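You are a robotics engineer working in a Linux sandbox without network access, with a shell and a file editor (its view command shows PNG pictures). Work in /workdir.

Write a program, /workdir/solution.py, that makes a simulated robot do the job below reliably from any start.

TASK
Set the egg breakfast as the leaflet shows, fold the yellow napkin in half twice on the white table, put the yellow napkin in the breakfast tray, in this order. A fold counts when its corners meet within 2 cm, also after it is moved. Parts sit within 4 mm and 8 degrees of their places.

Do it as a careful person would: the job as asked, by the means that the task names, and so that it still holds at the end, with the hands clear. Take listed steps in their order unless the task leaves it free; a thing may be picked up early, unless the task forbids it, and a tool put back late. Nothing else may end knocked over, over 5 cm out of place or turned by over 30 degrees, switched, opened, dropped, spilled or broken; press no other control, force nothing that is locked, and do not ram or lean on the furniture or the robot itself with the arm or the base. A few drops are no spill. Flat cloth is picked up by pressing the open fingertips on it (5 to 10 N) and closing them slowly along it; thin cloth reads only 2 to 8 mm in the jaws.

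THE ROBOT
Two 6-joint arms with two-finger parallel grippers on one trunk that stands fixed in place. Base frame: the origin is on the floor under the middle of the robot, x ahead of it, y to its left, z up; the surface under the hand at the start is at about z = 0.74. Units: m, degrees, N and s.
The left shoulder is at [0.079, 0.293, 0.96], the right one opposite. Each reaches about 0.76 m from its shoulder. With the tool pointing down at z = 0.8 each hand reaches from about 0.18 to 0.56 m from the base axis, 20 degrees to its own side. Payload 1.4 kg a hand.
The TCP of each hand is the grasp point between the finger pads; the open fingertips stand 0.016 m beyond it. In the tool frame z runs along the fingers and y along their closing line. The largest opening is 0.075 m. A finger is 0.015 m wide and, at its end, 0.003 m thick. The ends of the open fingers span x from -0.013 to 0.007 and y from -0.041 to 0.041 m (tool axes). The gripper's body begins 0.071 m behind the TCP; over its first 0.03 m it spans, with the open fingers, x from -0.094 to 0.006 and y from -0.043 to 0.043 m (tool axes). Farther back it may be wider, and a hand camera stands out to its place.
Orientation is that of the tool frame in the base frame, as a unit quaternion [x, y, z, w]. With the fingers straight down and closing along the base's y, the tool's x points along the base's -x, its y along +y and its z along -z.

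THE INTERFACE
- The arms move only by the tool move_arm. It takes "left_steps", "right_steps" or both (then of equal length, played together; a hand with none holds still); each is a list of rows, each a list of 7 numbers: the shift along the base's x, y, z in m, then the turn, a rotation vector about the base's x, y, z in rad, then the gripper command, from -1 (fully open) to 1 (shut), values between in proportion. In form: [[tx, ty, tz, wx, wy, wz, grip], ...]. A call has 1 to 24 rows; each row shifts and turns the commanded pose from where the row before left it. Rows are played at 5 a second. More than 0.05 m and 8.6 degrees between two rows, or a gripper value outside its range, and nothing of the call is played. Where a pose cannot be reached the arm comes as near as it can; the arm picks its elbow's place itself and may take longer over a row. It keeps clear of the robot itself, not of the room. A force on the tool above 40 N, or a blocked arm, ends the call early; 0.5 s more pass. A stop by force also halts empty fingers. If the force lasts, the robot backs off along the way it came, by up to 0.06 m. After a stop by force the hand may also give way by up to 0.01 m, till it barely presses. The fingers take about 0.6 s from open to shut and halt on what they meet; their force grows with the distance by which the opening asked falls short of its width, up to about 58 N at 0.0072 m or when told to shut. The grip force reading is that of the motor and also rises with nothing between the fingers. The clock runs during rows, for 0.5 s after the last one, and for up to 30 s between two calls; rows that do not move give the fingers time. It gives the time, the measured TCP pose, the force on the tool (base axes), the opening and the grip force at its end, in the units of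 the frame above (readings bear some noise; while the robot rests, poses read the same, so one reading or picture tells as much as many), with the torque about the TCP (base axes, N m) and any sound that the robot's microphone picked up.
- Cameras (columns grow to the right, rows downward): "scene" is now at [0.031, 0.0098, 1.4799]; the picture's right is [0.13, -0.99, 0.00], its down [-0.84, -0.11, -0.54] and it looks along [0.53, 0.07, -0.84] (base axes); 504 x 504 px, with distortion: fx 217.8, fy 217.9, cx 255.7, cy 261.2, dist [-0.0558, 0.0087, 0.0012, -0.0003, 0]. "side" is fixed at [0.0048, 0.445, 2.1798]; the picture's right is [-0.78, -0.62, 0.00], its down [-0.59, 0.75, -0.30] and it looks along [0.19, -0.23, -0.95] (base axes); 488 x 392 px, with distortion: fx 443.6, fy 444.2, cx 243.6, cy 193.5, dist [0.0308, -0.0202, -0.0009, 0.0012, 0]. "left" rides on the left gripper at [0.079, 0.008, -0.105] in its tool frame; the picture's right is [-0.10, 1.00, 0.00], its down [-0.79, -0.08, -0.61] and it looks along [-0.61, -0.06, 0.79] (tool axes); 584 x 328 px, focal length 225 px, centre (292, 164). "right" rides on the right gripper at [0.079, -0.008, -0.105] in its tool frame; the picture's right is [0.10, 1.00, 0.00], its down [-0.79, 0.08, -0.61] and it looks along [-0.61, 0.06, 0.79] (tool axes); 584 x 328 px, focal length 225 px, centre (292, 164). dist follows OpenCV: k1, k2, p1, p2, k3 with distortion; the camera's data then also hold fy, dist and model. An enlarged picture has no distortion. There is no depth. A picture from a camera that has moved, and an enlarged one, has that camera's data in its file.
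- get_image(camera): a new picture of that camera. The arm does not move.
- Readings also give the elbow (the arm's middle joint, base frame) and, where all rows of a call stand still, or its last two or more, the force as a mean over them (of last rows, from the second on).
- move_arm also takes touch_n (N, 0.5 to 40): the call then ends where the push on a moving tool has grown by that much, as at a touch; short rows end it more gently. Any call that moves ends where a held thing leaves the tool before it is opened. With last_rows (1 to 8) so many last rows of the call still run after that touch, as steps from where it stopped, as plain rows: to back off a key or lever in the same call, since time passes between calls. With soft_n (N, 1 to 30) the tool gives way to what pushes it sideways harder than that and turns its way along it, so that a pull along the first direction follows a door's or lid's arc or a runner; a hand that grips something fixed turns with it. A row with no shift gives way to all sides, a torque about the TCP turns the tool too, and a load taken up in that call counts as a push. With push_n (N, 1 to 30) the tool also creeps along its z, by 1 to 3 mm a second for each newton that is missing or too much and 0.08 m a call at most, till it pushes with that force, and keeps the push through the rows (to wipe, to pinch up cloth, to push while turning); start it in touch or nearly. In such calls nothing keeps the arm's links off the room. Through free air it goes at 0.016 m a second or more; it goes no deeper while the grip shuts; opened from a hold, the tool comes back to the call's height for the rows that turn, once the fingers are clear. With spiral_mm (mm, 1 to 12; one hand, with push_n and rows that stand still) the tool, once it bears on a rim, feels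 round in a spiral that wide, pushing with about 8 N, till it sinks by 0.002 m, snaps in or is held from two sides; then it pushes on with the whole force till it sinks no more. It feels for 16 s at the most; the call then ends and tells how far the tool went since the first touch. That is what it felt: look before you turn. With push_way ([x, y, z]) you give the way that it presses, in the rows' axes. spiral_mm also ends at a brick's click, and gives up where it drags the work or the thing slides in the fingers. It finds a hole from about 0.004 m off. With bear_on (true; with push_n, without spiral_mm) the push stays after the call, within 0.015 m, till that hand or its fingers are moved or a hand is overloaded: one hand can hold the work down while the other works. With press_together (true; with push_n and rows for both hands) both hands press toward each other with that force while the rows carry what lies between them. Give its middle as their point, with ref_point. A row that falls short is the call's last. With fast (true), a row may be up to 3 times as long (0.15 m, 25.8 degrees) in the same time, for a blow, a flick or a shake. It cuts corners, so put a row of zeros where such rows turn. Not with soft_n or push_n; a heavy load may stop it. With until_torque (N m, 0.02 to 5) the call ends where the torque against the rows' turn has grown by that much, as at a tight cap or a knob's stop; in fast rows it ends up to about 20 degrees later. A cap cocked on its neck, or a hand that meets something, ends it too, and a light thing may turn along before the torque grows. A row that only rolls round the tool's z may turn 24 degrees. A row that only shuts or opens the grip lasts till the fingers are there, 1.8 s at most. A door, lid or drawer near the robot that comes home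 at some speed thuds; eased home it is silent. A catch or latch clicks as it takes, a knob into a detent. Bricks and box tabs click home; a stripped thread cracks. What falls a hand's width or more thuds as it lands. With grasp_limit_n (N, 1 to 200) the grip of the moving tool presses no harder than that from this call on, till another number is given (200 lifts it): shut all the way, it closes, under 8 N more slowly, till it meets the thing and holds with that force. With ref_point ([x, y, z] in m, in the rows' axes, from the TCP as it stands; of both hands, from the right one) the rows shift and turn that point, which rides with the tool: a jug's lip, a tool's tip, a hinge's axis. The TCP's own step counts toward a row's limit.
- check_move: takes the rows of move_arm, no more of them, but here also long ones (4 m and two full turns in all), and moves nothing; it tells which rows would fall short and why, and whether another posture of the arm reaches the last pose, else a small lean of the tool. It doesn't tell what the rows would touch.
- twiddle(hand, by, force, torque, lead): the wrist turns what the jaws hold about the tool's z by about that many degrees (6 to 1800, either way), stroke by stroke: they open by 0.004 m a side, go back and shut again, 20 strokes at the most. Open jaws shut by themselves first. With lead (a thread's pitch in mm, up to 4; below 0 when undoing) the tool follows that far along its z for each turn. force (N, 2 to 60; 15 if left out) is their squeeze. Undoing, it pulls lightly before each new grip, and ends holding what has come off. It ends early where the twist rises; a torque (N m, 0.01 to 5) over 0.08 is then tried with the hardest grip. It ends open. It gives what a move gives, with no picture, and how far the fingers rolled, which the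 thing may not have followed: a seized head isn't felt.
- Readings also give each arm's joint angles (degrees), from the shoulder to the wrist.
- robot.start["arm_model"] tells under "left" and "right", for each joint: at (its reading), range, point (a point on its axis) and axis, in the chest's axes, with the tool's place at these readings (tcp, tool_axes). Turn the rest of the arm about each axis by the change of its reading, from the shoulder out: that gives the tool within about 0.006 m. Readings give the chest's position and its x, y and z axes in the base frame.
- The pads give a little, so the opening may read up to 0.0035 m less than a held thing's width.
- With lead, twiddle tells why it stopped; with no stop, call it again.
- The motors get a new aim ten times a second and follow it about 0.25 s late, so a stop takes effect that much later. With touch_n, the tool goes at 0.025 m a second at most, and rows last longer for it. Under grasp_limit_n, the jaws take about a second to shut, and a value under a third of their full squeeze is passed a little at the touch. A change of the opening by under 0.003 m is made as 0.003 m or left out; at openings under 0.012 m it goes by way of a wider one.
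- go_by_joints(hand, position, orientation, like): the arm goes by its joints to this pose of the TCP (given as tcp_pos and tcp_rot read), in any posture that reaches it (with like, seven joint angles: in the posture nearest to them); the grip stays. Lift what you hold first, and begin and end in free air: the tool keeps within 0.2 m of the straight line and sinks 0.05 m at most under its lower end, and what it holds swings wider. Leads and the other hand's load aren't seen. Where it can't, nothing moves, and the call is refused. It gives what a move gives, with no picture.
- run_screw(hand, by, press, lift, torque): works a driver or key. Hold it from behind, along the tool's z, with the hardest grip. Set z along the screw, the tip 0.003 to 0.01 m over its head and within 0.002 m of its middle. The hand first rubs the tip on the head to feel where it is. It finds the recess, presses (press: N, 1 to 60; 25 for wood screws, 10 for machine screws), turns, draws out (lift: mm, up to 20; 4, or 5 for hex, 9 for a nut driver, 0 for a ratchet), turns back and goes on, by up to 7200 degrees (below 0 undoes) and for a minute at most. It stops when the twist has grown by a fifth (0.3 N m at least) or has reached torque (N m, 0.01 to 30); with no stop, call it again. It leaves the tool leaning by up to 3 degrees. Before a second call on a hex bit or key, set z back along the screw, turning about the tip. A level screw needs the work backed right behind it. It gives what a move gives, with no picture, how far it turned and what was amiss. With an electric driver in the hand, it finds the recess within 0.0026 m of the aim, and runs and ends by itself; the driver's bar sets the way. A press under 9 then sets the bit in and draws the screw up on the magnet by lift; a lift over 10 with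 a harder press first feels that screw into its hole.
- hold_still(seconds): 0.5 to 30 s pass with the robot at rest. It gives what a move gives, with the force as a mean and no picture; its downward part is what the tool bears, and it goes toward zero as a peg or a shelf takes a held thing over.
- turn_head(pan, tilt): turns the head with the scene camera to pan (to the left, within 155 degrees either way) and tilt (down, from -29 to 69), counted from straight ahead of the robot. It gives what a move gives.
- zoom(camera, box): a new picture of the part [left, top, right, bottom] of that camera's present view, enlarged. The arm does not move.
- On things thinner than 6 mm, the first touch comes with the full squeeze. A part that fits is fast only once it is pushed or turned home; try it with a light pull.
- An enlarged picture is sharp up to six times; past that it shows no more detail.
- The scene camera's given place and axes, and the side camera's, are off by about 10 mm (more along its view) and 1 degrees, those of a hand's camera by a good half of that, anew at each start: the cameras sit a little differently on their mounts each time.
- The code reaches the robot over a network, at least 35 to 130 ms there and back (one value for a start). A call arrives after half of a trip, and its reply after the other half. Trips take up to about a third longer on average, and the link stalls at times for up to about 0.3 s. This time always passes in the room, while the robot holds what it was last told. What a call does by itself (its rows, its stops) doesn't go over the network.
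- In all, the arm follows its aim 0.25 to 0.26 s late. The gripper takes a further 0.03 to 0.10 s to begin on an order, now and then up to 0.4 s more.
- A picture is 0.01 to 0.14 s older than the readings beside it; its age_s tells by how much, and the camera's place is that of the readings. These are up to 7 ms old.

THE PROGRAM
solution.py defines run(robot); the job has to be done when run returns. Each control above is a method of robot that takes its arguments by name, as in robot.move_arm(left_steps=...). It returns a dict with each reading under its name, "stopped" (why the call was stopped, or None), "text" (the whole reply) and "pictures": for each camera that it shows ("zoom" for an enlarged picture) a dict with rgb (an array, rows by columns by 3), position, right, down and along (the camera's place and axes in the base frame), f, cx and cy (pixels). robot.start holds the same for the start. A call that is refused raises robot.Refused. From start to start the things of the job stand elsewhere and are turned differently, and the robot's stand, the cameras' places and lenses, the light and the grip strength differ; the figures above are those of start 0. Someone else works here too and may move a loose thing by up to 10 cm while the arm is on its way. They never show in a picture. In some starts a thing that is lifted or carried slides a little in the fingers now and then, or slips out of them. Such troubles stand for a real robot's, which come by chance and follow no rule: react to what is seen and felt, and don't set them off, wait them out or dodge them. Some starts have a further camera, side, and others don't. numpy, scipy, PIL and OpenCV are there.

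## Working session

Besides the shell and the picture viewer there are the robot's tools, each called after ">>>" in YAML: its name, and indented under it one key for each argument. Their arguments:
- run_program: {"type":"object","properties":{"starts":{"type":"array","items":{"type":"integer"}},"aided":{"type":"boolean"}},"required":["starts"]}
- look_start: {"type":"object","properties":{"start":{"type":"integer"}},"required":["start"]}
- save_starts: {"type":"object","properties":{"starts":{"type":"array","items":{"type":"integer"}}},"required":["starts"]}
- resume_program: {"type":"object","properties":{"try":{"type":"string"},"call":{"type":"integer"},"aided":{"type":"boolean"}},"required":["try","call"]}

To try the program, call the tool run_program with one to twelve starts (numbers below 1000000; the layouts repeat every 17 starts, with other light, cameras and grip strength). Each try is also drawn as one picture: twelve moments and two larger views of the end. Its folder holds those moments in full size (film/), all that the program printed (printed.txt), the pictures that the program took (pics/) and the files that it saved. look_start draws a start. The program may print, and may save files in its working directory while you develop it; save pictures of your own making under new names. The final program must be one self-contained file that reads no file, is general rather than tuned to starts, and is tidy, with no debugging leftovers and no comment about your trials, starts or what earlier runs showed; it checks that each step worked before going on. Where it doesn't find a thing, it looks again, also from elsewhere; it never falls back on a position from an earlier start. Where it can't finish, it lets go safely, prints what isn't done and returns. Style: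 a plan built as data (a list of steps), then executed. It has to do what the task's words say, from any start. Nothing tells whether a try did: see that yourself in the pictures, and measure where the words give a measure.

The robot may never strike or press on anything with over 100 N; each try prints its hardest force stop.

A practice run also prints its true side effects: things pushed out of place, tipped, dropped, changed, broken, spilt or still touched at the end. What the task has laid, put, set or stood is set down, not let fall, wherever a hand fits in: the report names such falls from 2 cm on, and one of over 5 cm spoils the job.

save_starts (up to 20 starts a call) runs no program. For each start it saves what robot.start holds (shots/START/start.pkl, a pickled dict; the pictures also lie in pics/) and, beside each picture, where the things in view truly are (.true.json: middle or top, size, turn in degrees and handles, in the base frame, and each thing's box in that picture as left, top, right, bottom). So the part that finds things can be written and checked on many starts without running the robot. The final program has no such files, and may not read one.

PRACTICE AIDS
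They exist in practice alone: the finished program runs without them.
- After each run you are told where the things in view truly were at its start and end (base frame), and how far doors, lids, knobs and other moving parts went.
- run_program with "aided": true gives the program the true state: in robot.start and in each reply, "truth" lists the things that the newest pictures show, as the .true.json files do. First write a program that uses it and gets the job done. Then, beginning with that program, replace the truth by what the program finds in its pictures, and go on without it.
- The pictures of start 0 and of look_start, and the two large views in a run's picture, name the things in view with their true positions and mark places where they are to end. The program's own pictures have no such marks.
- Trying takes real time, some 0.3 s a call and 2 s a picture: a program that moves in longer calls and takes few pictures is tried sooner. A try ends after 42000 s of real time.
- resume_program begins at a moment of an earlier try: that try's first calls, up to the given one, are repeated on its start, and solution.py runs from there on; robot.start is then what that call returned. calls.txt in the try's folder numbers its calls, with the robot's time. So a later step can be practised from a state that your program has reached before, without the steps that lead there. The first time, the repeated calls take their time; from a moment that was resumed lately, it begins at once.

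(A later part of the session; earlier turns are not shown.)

```bash
cd /workdir && cat build.sh && ls -la src && wc -l src/p[0-9]*.py
```

```text
#!/bin/bash
cd /workdir
if [ -z "$1" ]; then cat src/p[0-9]*.py > solution.py; else cat src/p[0-9]*.py src/dev.py "$@" > solution.py; fi
python3 - <<'P'
import ast,collections
t=ast.parse(open('solution.py').read()); n=collections.Counter()
for s in t.body:
    if isinstance(s,(ast.FunctionDef,ast.ClassDef)): n[s.name]+=1
    elif isinstance(s,ast.Assign):
        for x in s.targets:
            for y in ast.walk(x):
                if isinstance(y,ast.Name) and isinstance(y.ctx,ast.Store): n[y.id]+=1
print('duplicates:',[k for k,v in n.items() if v>1])
P
wc -l solution.py
total 296
drwxr-xr-x  2 agent agent  4096 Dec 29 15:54 .
drwxr-xr-x 11 agent agent  4096 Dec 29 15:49 ..
-rw-r--r--  1 agent agent  2296 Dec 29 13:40 dev.py
-rw-r--r--  1 agent agent  1525 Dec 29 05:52 e1.py
-rw-r--r--  1 agent agent  1127 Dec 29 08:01 e10.py
-rw-r--r--  1 agent agent  3380 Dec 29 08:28 e11.py
-rw-r--r--  1 agent agent  2741 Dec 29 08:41 e12.py
-rw-r--r--  1 agent agent  1205 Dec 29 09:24 e13.py
-rw-r--r--  1 agent agent  1308 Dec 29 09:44 e14.py
-rw-r--r--  1 agent agent  1541 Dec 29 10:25 e15.py
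-rw-r--r--  1 agent agent  1006 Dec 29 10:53 e16.py
-rw-r--r--  1 agent agent  2026 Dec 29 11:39 e17.py
-rw-r--r--  1 agent agent  4358 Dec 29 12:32 e18.py
-rw-r--r--  1 agent agent  5389 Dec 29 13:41 e19.py
-rw-r--r--  1 agent agent   969 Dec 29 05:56 e2.py
-rw-r--r--  1 agent agent  5438 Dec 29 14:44 e20.py
-rw-r--r--  1 agent agent  2155 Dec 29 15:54 e21.py
-rw-r--r--  1 agent agent  1628 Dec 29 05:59 e3.py
-rw-r--r--  1 agent agent  1243 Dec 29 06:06 e4.py
-rw-r--r--  1 agent agent  1512 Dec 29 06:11 e5.py
-rw-r--r--  1 agent agent  1096 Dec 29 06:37 e6.py
-rw-r--r--  1 agent agent  1369 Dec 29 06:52 e7.py
-rw-r--r--  1 agent agent  3413 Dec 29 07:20 e8.py
-rw-r--r--  1 agent agent  2181 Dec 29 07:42 e9.py
-rw-r--r--  1 agent agent  2639 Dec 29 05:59 exp_base.py
-rw-r--r--  1 agent agent  1532 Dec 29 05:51 kin.py
-rw-r--r--  1 agent agent  4901 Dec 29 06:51 off.py
-rw-r--r--  1 agent agent  3667 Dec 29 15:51 p1_math.py
-rw-r--r--  1 agent agent 10774 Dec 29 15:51 p2_vision.py
-rw-r--r--  1 agent agent 12755 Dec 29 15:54 p3_shapes.py
-rw-r--r--  1 agent agent 13602 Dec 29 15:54 p4_robot.py
-rw-r--r--  1 agent agent  5009 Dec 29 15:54 p5_belief.py
-rw-r--r--  1 agent agent  3780 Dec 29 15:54 p6_find.py
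-rw-r--r--  1 agent agent  5599 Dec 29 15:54 p7_cell.py
-rw-r--r--  1 agent agent 16757 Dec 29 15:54 p8_parts.py
-rw-r--r--  1 agent agent  3857 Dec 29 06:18 vis0.py
-rw-r--r--  1 agent agent  7779 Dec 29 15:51 x_cloth.py
-rw-r--r--  1 agent agent  6970 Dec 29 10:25 x_cone.py
-rw-r--r--  1 agent agent 10437 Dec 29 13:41 x_f2.py
-rw-r--r--  1 agent agent  6323 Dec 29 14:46 x_f3.py
-rw-r--r--  1 agent agent  8194 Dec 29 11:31 x_face.py
-rw-r--r--  1 agent agent  2497 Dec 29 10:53 x_flap.py
-rw-r--r--  1 agent agent 10754 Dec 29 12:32 x_fold.py
-rw-r--r--  1 agent agent  2618 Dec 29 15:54 x_parts.py
-rw-r--r--  1 agent agent  9776 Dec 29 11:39 x_two.py
  135 src/p1_math.py
  237 src/p2_vision.py
  249 src/p3_shapes.py
  262 src/p4_robot.py
  101 src/p5_belief.py
   67 src/p6_find.py
  126 src/p7_cell.py
  312 src/p8_parts.py
 1489 total
```

```bash
cd /workdir && cat src/p1*.py src/p2*.py
```

```text
"""Sets the egg breakfast, folds the napkin twice and lays it in the tray.

Everything is found by fitting the outlines of known shapes to camera pictures.  Poses are 4 x 4
matrices in the base frame; lengths are metres and angles radians, unless a name says degrees.
"""
import cv2
import numpy as np
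from scipy.ndimage import maximum_filter, uniform_filter1d
from scipy.spatial.transform import Rotation

MM = 1e-3
DEG = np.pi / 180
TABLE = 0.74
X, Y, Z = np.eye(3)


class Trouble(Exception):
    """A step didn't go as planned."""


# ---------------------------------------------------------------- geometry

def unit(v):
    v = np.asarray(v, float)
    return v / (np.linalg.norm(v, axis=-1, keepdims=True) + 1e-12)


def norm(v):
    return float(np.linalg.norm(v))


def wrap(angle):
    return (angle + np.pi) % (2 * np.pi) - np.pi


def heading(v):
    return float(np.arctan2(v[1], v[0]))


def level(angle):
    """The level direction with that heading."""
    return np.array([np.cos(angle), np.sin(angle), 0])


def between(a, b):
    """The rotation vector that turns one direction into another."""
    axis = np.cross(a, b)
    return unit(axis) * np.arctan2(norm(axis), a @ b)


def rot(vector):
    return cv2.Rodrigues(np.asarray(vector, float))[0]


def rotvec(matrix):
    return Rotation.from_matrix(matrix[:3, :3]).as_rotvec()


def pose(position=(0, 0, 0), rotation=None):
    T = np.eye(4)
    T[:3, 3] = position
    if rotation is not None:
        T[:3, :3] = rotation
    return T


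def inv(T):
    return pose(-T[:3, :3].T @ T[:3, 3], T[:3, :3].T)


def apply(T, points):
    return np.asarray(points) @ T[:3, :3].T + T[:3, 3]


def shifted(T, by):
    return pose(T[:3, 3] + by, T[:3, :3])


def nudge(x, pivot):
    """The motion that turns by x[3:] about the pivot and then shifts by x[:3]."""
    R = rot(x[3:])
    return pose(pivot + x[:3] - R @ pivot, R)


def motion(T, pivot):
    """The inverse of nudge."""
    return np.r_[apply(T, pivot) - pivot, rotvec(T)]


def blend(A, B, share):
    return nudge(share * motion(B @ inv(A), A[:3, 3]), A[:3, 3]) @ A


def spread(shift, turn, frame=np.eye(3)):
    """The covariance of a pose from its standard deviations along and about the axes of a frame."""
    axes = np.kron(np.eye(2), frame[:3, :3]) * np.r_[np.ones(3) * shift, np.ones(3) * turn]
    return axes @ axes.T


def pointing(yaw, tilt=0.0, lean=0.0):
    """A tool rotation: fingers down, tipped towards the heading yaw by tilt and to its left by lean."""
    return rot(yaw * Z) @ rot(lean * X) @ rot(-tilt * Y) @ np.diag([-1.0, 1.0, -1.0])


def segment(a, b, n):
    """Points along a straight edge, each with the step to the next."""
    a, b = np.asarray(a, float), np.asarray(b, float)
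    return np.c_[a + (np.arange(n)[:, None] + 0.5) / n * (b - a), np.tile((b - a) / n, (n, 1))]


def circle(centre, radius, n):
    """Points and steps round a level circle, anticlockwise."""
    a = np.arange(n) * 2 * np.pi / n
    c, s = np.cos(a), np.sin(a)
    return np.c_[centre + radius * np.c_[c, s, 0 * a], a[1] * radius * np.c_[-s, c, 0 * a]]


def backwards(edges):
    return edges * [1, 1, 1, -1, -1, -1]


def box(x0, x1, y0, y1, z0=TABLE, z1=TABLE):
    return np.array([[x, y, z] for x in (x0, x1) for y in (y0, y1) for z in (z0, z1)])


def outside(points, low, high):
    """The signed distances of points from a box."""
    d = np.maximum(low - points, points - high)
    return np.linalg.norm(np.maximum(d, 0), axis=-1) + np.minimum(d.max(-1), 0)


def lattice(first, second):
    """All sums of a row of one array and a row of another."""
    return (np.asarray(first)[:, None] + second).reshape(-1, 3)


# ---------------------------------------------------------------- pictures and outline fitting

class Picture:
    """An undistorted picture.  Its channels are log brightness, log red/blue and log red/green."""

    def __init__(self, data):
        self.rgb = data['rgb']
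        self.size = np.array(self.rgb.shape[1::-1])
        self.pose = self.placed(data)
        self.f, self.centre = data['f'], np.array([data['cx'], data['cy']]) - 0.5
        log = np.log(cv2.GaussianBlur(self.rgb.astype(np.float32), (0, 0), 0.7) + 12)
        self.channels = np.dstack([log.mean(2), log[..., 0] - log[..., 2], log[..., 0] - log[..., 1]])
        self.blocked, self.blurred = np.zeros(self.rgb.shape[:2], np.uint8), {}

    @staticmethod
    def placed(data):
        """The camera's pose as the robot gives it."""
        axes = np.array([data['right'], data['down'], data['along']]).T
        return pose(data['position'], Rotation.from_matrix(axes).as_matrix())

    @property
    def eye(self):
        return self.pose[:3, 3]

    def depth(self, points):
        return (points - self.eye) @ self.pose[:3, 2]

    def project(self, points):
        C = (points - self.eye) @ self.pose[:3, :3]
        return C[..., :2] / np.maximum(C[..., 2:], 1e-3) * self.f + self.centre

    def onto(self, pixels, z):
        """Where the pixels' rays meet the level plane at height z."""
        flat = (np.asarray(pixels, float) - self.centre) / self.f
        rays = flat @ self.pose[:3, :2].T + self.pose[:3, 2]
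        return self.eye + rays * ((z - self.eye[2]) / rays[..., 2:])

    def scale(self, point):
        """Pixels to the metre at a point."""
        return self.f / max(float(self.depth(point)), 0.08)

    def slopes(self, blur):
        """The steps of the channels to the right and downwards, at a scale of so many pixels."""
        blur = 0.8 * 1.4 ** round(np.log(max(blur / 0.8, 1)) / np.log(1.4))
        if blur not in self.blurred:
            smooth = cv2.GaussianBlur(self.channels, (0, 0), np.sqrt(blur ** 2 - 0.49))
            self.blurred[blur] = [np.gradient(smooth, axis=axis) * np.float32(blur / 0.8) for axis in (1, 0)]
        return self.blurred[blur]

    def white(self):
        """The channels of the white table, which is most of what is bright at its height."""
        pixels = self.project(lattice(np.arange(0.3, 0.66, 0.01)[:, None] * X + TABLE * Z,
                                      np.arange(-0.7, 0.3, 0.01)[:, None] * Y))
        values = sample(self.channels, pixels[None, self.shows(pixels)])[0]
        values = values[values[:, 1] <= np.percentile(values[:, 1], 20) + 0.3]
        return np.median(values[values[:, 0] >= np.median(values[:, 0])], axis=0)

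    def shows(self, pixels, border=3):
        inside = ((pixels > border) & (pixels < self.size - 1 - border)).all(-1)
        at = np.clip(pixels, 0, self.size - 1).astype(int)
        return inside & (self.blocked[at[..., 1], at[..., 0]] == 0)

    def block(self, points, grow=2):
        """Rules out the part of the picture that a convex body covers."""
        points = points[self.depth(points) > 0.01]
        if len(points) > 2:
            hull = cv2.convexHull(np.clip(self.project(points), -3e4, 3e4).astype(np.int32))
            cv2.fillConvexPoly(self.blocked, hull, 1)
            cv2.polylines(self.blocked, [hull], True, 1, 2 * int(grow) + 1)


def sample(image, pixels):
    pixels = pixels.astype(np.float32)
    return cv2.remap(image, pixels[..., 0], pixels[..., 1], cv2.INTER_LINEAR, borderMode=cv2.BORDER_REPLICATE)


# Edges run so that the body is on their left as the camera sees it.  An edge detector gets the steps
# of the channels across an edge, from the body outwards, and tells how much each looks like its edge.

def any_edge(step):
    return (step[..., 0] / 0.035) ** 2 + (step[..., 1] / 0.03) ** 2


def lit_edge(step):
    return (np.minimum(step[..., 0], -0.3 * step[..., 0]) / 0.03) ** 2


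def dark_edge(step):
    return (np.maximum(step[..., 0], 0) / 0.08) ** 2


def gated(step, colour_change):
    """Edges count as far as the colour changes across them in the expected way."""
    return np.clip(5 * uniform_filter1d(colour_change, 5, axis=-1), 0, 1) ** 2 * any_edge(step)


def wood_edge(step):
    return gated(step, (0.17 * step[..., 1] - step[..., 2]) / 0.11)


def blue_edge(step):
    return gated(step, step[..., 1] / 0.3)


def golden_edge(step):
    return gated(step, -np.minimum(step[..., 0], step[..., 1]) / 0.3)


# A tint is a pixel's channels less those of the white table.

def redness(tint):
    return tint[..., 2] - 0.17 * tint[..., 1]


def is_blue(tint):
    return tint[..., 1] < -0.3


def is_brown(tint):
    return (tint[..., 1] > 0.35) & (redness(tint) > 0.14)


def is_golden(tint):
    return (tint[..., 1] > 0.25) & (np.abs(redness(tint) - 0.07) < 0.06)


def is_wood(tint):
    return (tint[..., 1] > 0.3) & (redness(tint) > 0.05)


def is_dark(tint):
    return (np.abs(tint[..., 1]) < 0.3) & (tint[..., 0] < -0.8)


def is_pale(tint):
    return (np.abs(tint[..., 1]) < 0.25) & (tint[..., 0] > -0.7)


class Edges:
    """Model edges laid over one picture, with the edge strength found along each one's normal."""

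    def __init__(self, picture, T, edges, detector, reach):
        points = apply(T, edges[:, :3])
        pixels = picture.project(points)
        seen = picture.shows(pixels) & (picture.depth(points) > 0.02)
        self.picture, self.points, self.pixels = picture, points[seen], pixels[seen]
        self.count = int(seen.sum())
        if self.count:
            step = 10 * (picture.project(self.points + 0.1 * edges[seen, 3:] @ T[:3, :3].T) - self.pixels)
            along, self.share = unit(step), np.minimum(np.linalg.norm(step, axis=1) / 5, 1)
            self.normal = np.c_[-along[:, 1], along[:, 0]]
            stops = np.arange(-reach - 0.5, reach + 1)
            across = self.pixels[:, None] + stops[:, None] * self.normal[:, None]
            values = sum(sample(picture.channels, across + k * along[:, None]) for k in (-1.5, 0, 1.5)) / 3
            self.offsets = stops[1:] - 0.5
            self.strength = detector(np.diff(values, axis=1)) * picture.shows(across[:, 1:], 1)

    def pull(self, x, pivot, width):
        """Normal equations that draw the edges, moved by x, to the picture's edges nearby."""
        picture, points = self.picture, apply(nudge(x, pivot), self.points)
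        pixels = picture.project(points)
        offset = ((pixels - self.pixels) * self.normal).sum(1)
        weights = self.strength * np.exp(-0.5 * ((self.offsets - offset[:, None]) / width) ** 2)
        total = weights.sum(1)
        miss = weights @ self.offsets / (total + 1e-12) - offset
        trust = self.share * total / (total + 1) / (1 + (2 * miss / width) ** 2)
        inward = -((pixels - picture.centre) * self.normal).sum(1)
        gradient = np.c_[picture.f * self.normal, inward] @ picture.pose[:3, :3].T / picture.depth(points)[:, None]
        J = np.c_[gradient, np.cross(points - pivot - x[:3], gradient)]
        return J.T @ (J * trust[:, None]), J.T @ (trust * miss), trust.sum()


class Fit:
    """A shape's pose, refined from T by its edges in some pictures.

    The covariance is that of a motion about the pivot.  The search starts `within` so many metres of
    the model's edges.  support is the share of the visible model edges that the pictures bear out.
    """

    def __init__(self, shape, pictures, T, covariance, within, pivot=None):
        self.pivot = T[:3, 3] if pivot is None else pivot
        prior, x = np.linalg.inv(covariance), np.zeros(6)
        self.information, self.support, self.count = np.zeros((6, 6)), 0.0, 0
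        scales = [p.scale(T[:3, 3]) for p in pictures]
        width = within / 2
        while True:
            widths = [max(width * scale, 1.2) for scale in scales]
            now = nudge(x, self.pivot) @ T
            sets = [(Edges(p, now, edges, detector, int(2.5 * w + 2)), w) for p, w in zip(pictures, widths)
                    for edges, detector in shape.edges(apply(inv(now), p.eye), p.f)]
            sets = [(edges, w) for edges, w in sets if edges.count]
            if not sets:
                break
            start, pivot_now = x.copy(), self.pivot + x[:3]
            for _ in range(5):
                pulls = [(edges.pull(x - start, pivot_now, w), 1 / w ** 2) for edges, w in sets]
                self.information = sum(p[0] * weight for p, weight in pulls)
                drive = sum(p[1] * weight for p, weight in pulls)
                x = x + np.linalg.solve(self.information + prior, drive - prior @ x)
            self.count = sum(edges.share.sum() for edges, _ in sets)
            self.support = sum(p[2] for p, _ in pulls) / self.count
            if max(widths) <= 1.2:
                break
            width /= 2
        self.x, self.pose = x, nudge(x, self.pivot) @ T
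        self.covariance = np.linalg.inv(self.information + prior)
        self.strain = float(x @ prior @ x)


def match(picture, shape, T, shifts, grain):
    """How far a picture bears out a shape's outline at T, for each of some shifts that lie a grain apart."""
    right, down = picture.slopes(0.55 * grain * picture.scale(T[:3, 3]))
    score, seen, whole = np.zeros(len(shifts)), np.zeros(len(shifts)), 1e-9
    for edges, detector in shape.edges(apply(inv(T), picture.eye), picture.f):
        edges = edges[::1 + len(edges) // 48]
        if len(edges):
            points = apply(T, edges[:, :3])
            step = picture.project(points + edges[:, 3:] @ T[:3, :3].T) - picture.project(points)
            weight, (cos, sin) = np.linalg.norm(step, axis=1), unit(step).T[..., None].astype(np.float32)
            pixels = picture.project(points + shifts[:, None])
            dx, dy, shown = sample(right, pixels), sample(down, pixels), picture.shows(pixels)
            across, along = detector(cos * dy - sin * dx), any_edge(cos * dx + sin * dy)
            score += (shown * across / (across + 6 * along + 0.5)) @ weight
            seen, whole = seen + shown @ weight, whole + weight.sum()
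    return score / np.maximum(seen, 0.6 * whole)


def seek(picture, shape, guesses, doubt, reach, ways=(X, Y)):
    """Fits a shape near the best of some guesses, each shifted along two ways by up to the reach."""
    grain = max(reach / 8, 1.5 / picture.scale(guesses[0][:3, 3]))
    steps = np.arange(-int(reach / grain), int(reach / grain) + 1)[:, None] * grain
    shifts = lattice(steps * ways[0], steps * ways[1])
    scores = np.array([match(picture, shape, T, shifts, grain) for T in guesses])
    k, j = np.unravel_index(scores.argmax(), scores.shape)
    T = shifted(guesses[k], shifts[j])
    return Fit(shape, [picture], T, doubt, 2 * grain, apply(T, shape.middle))
```

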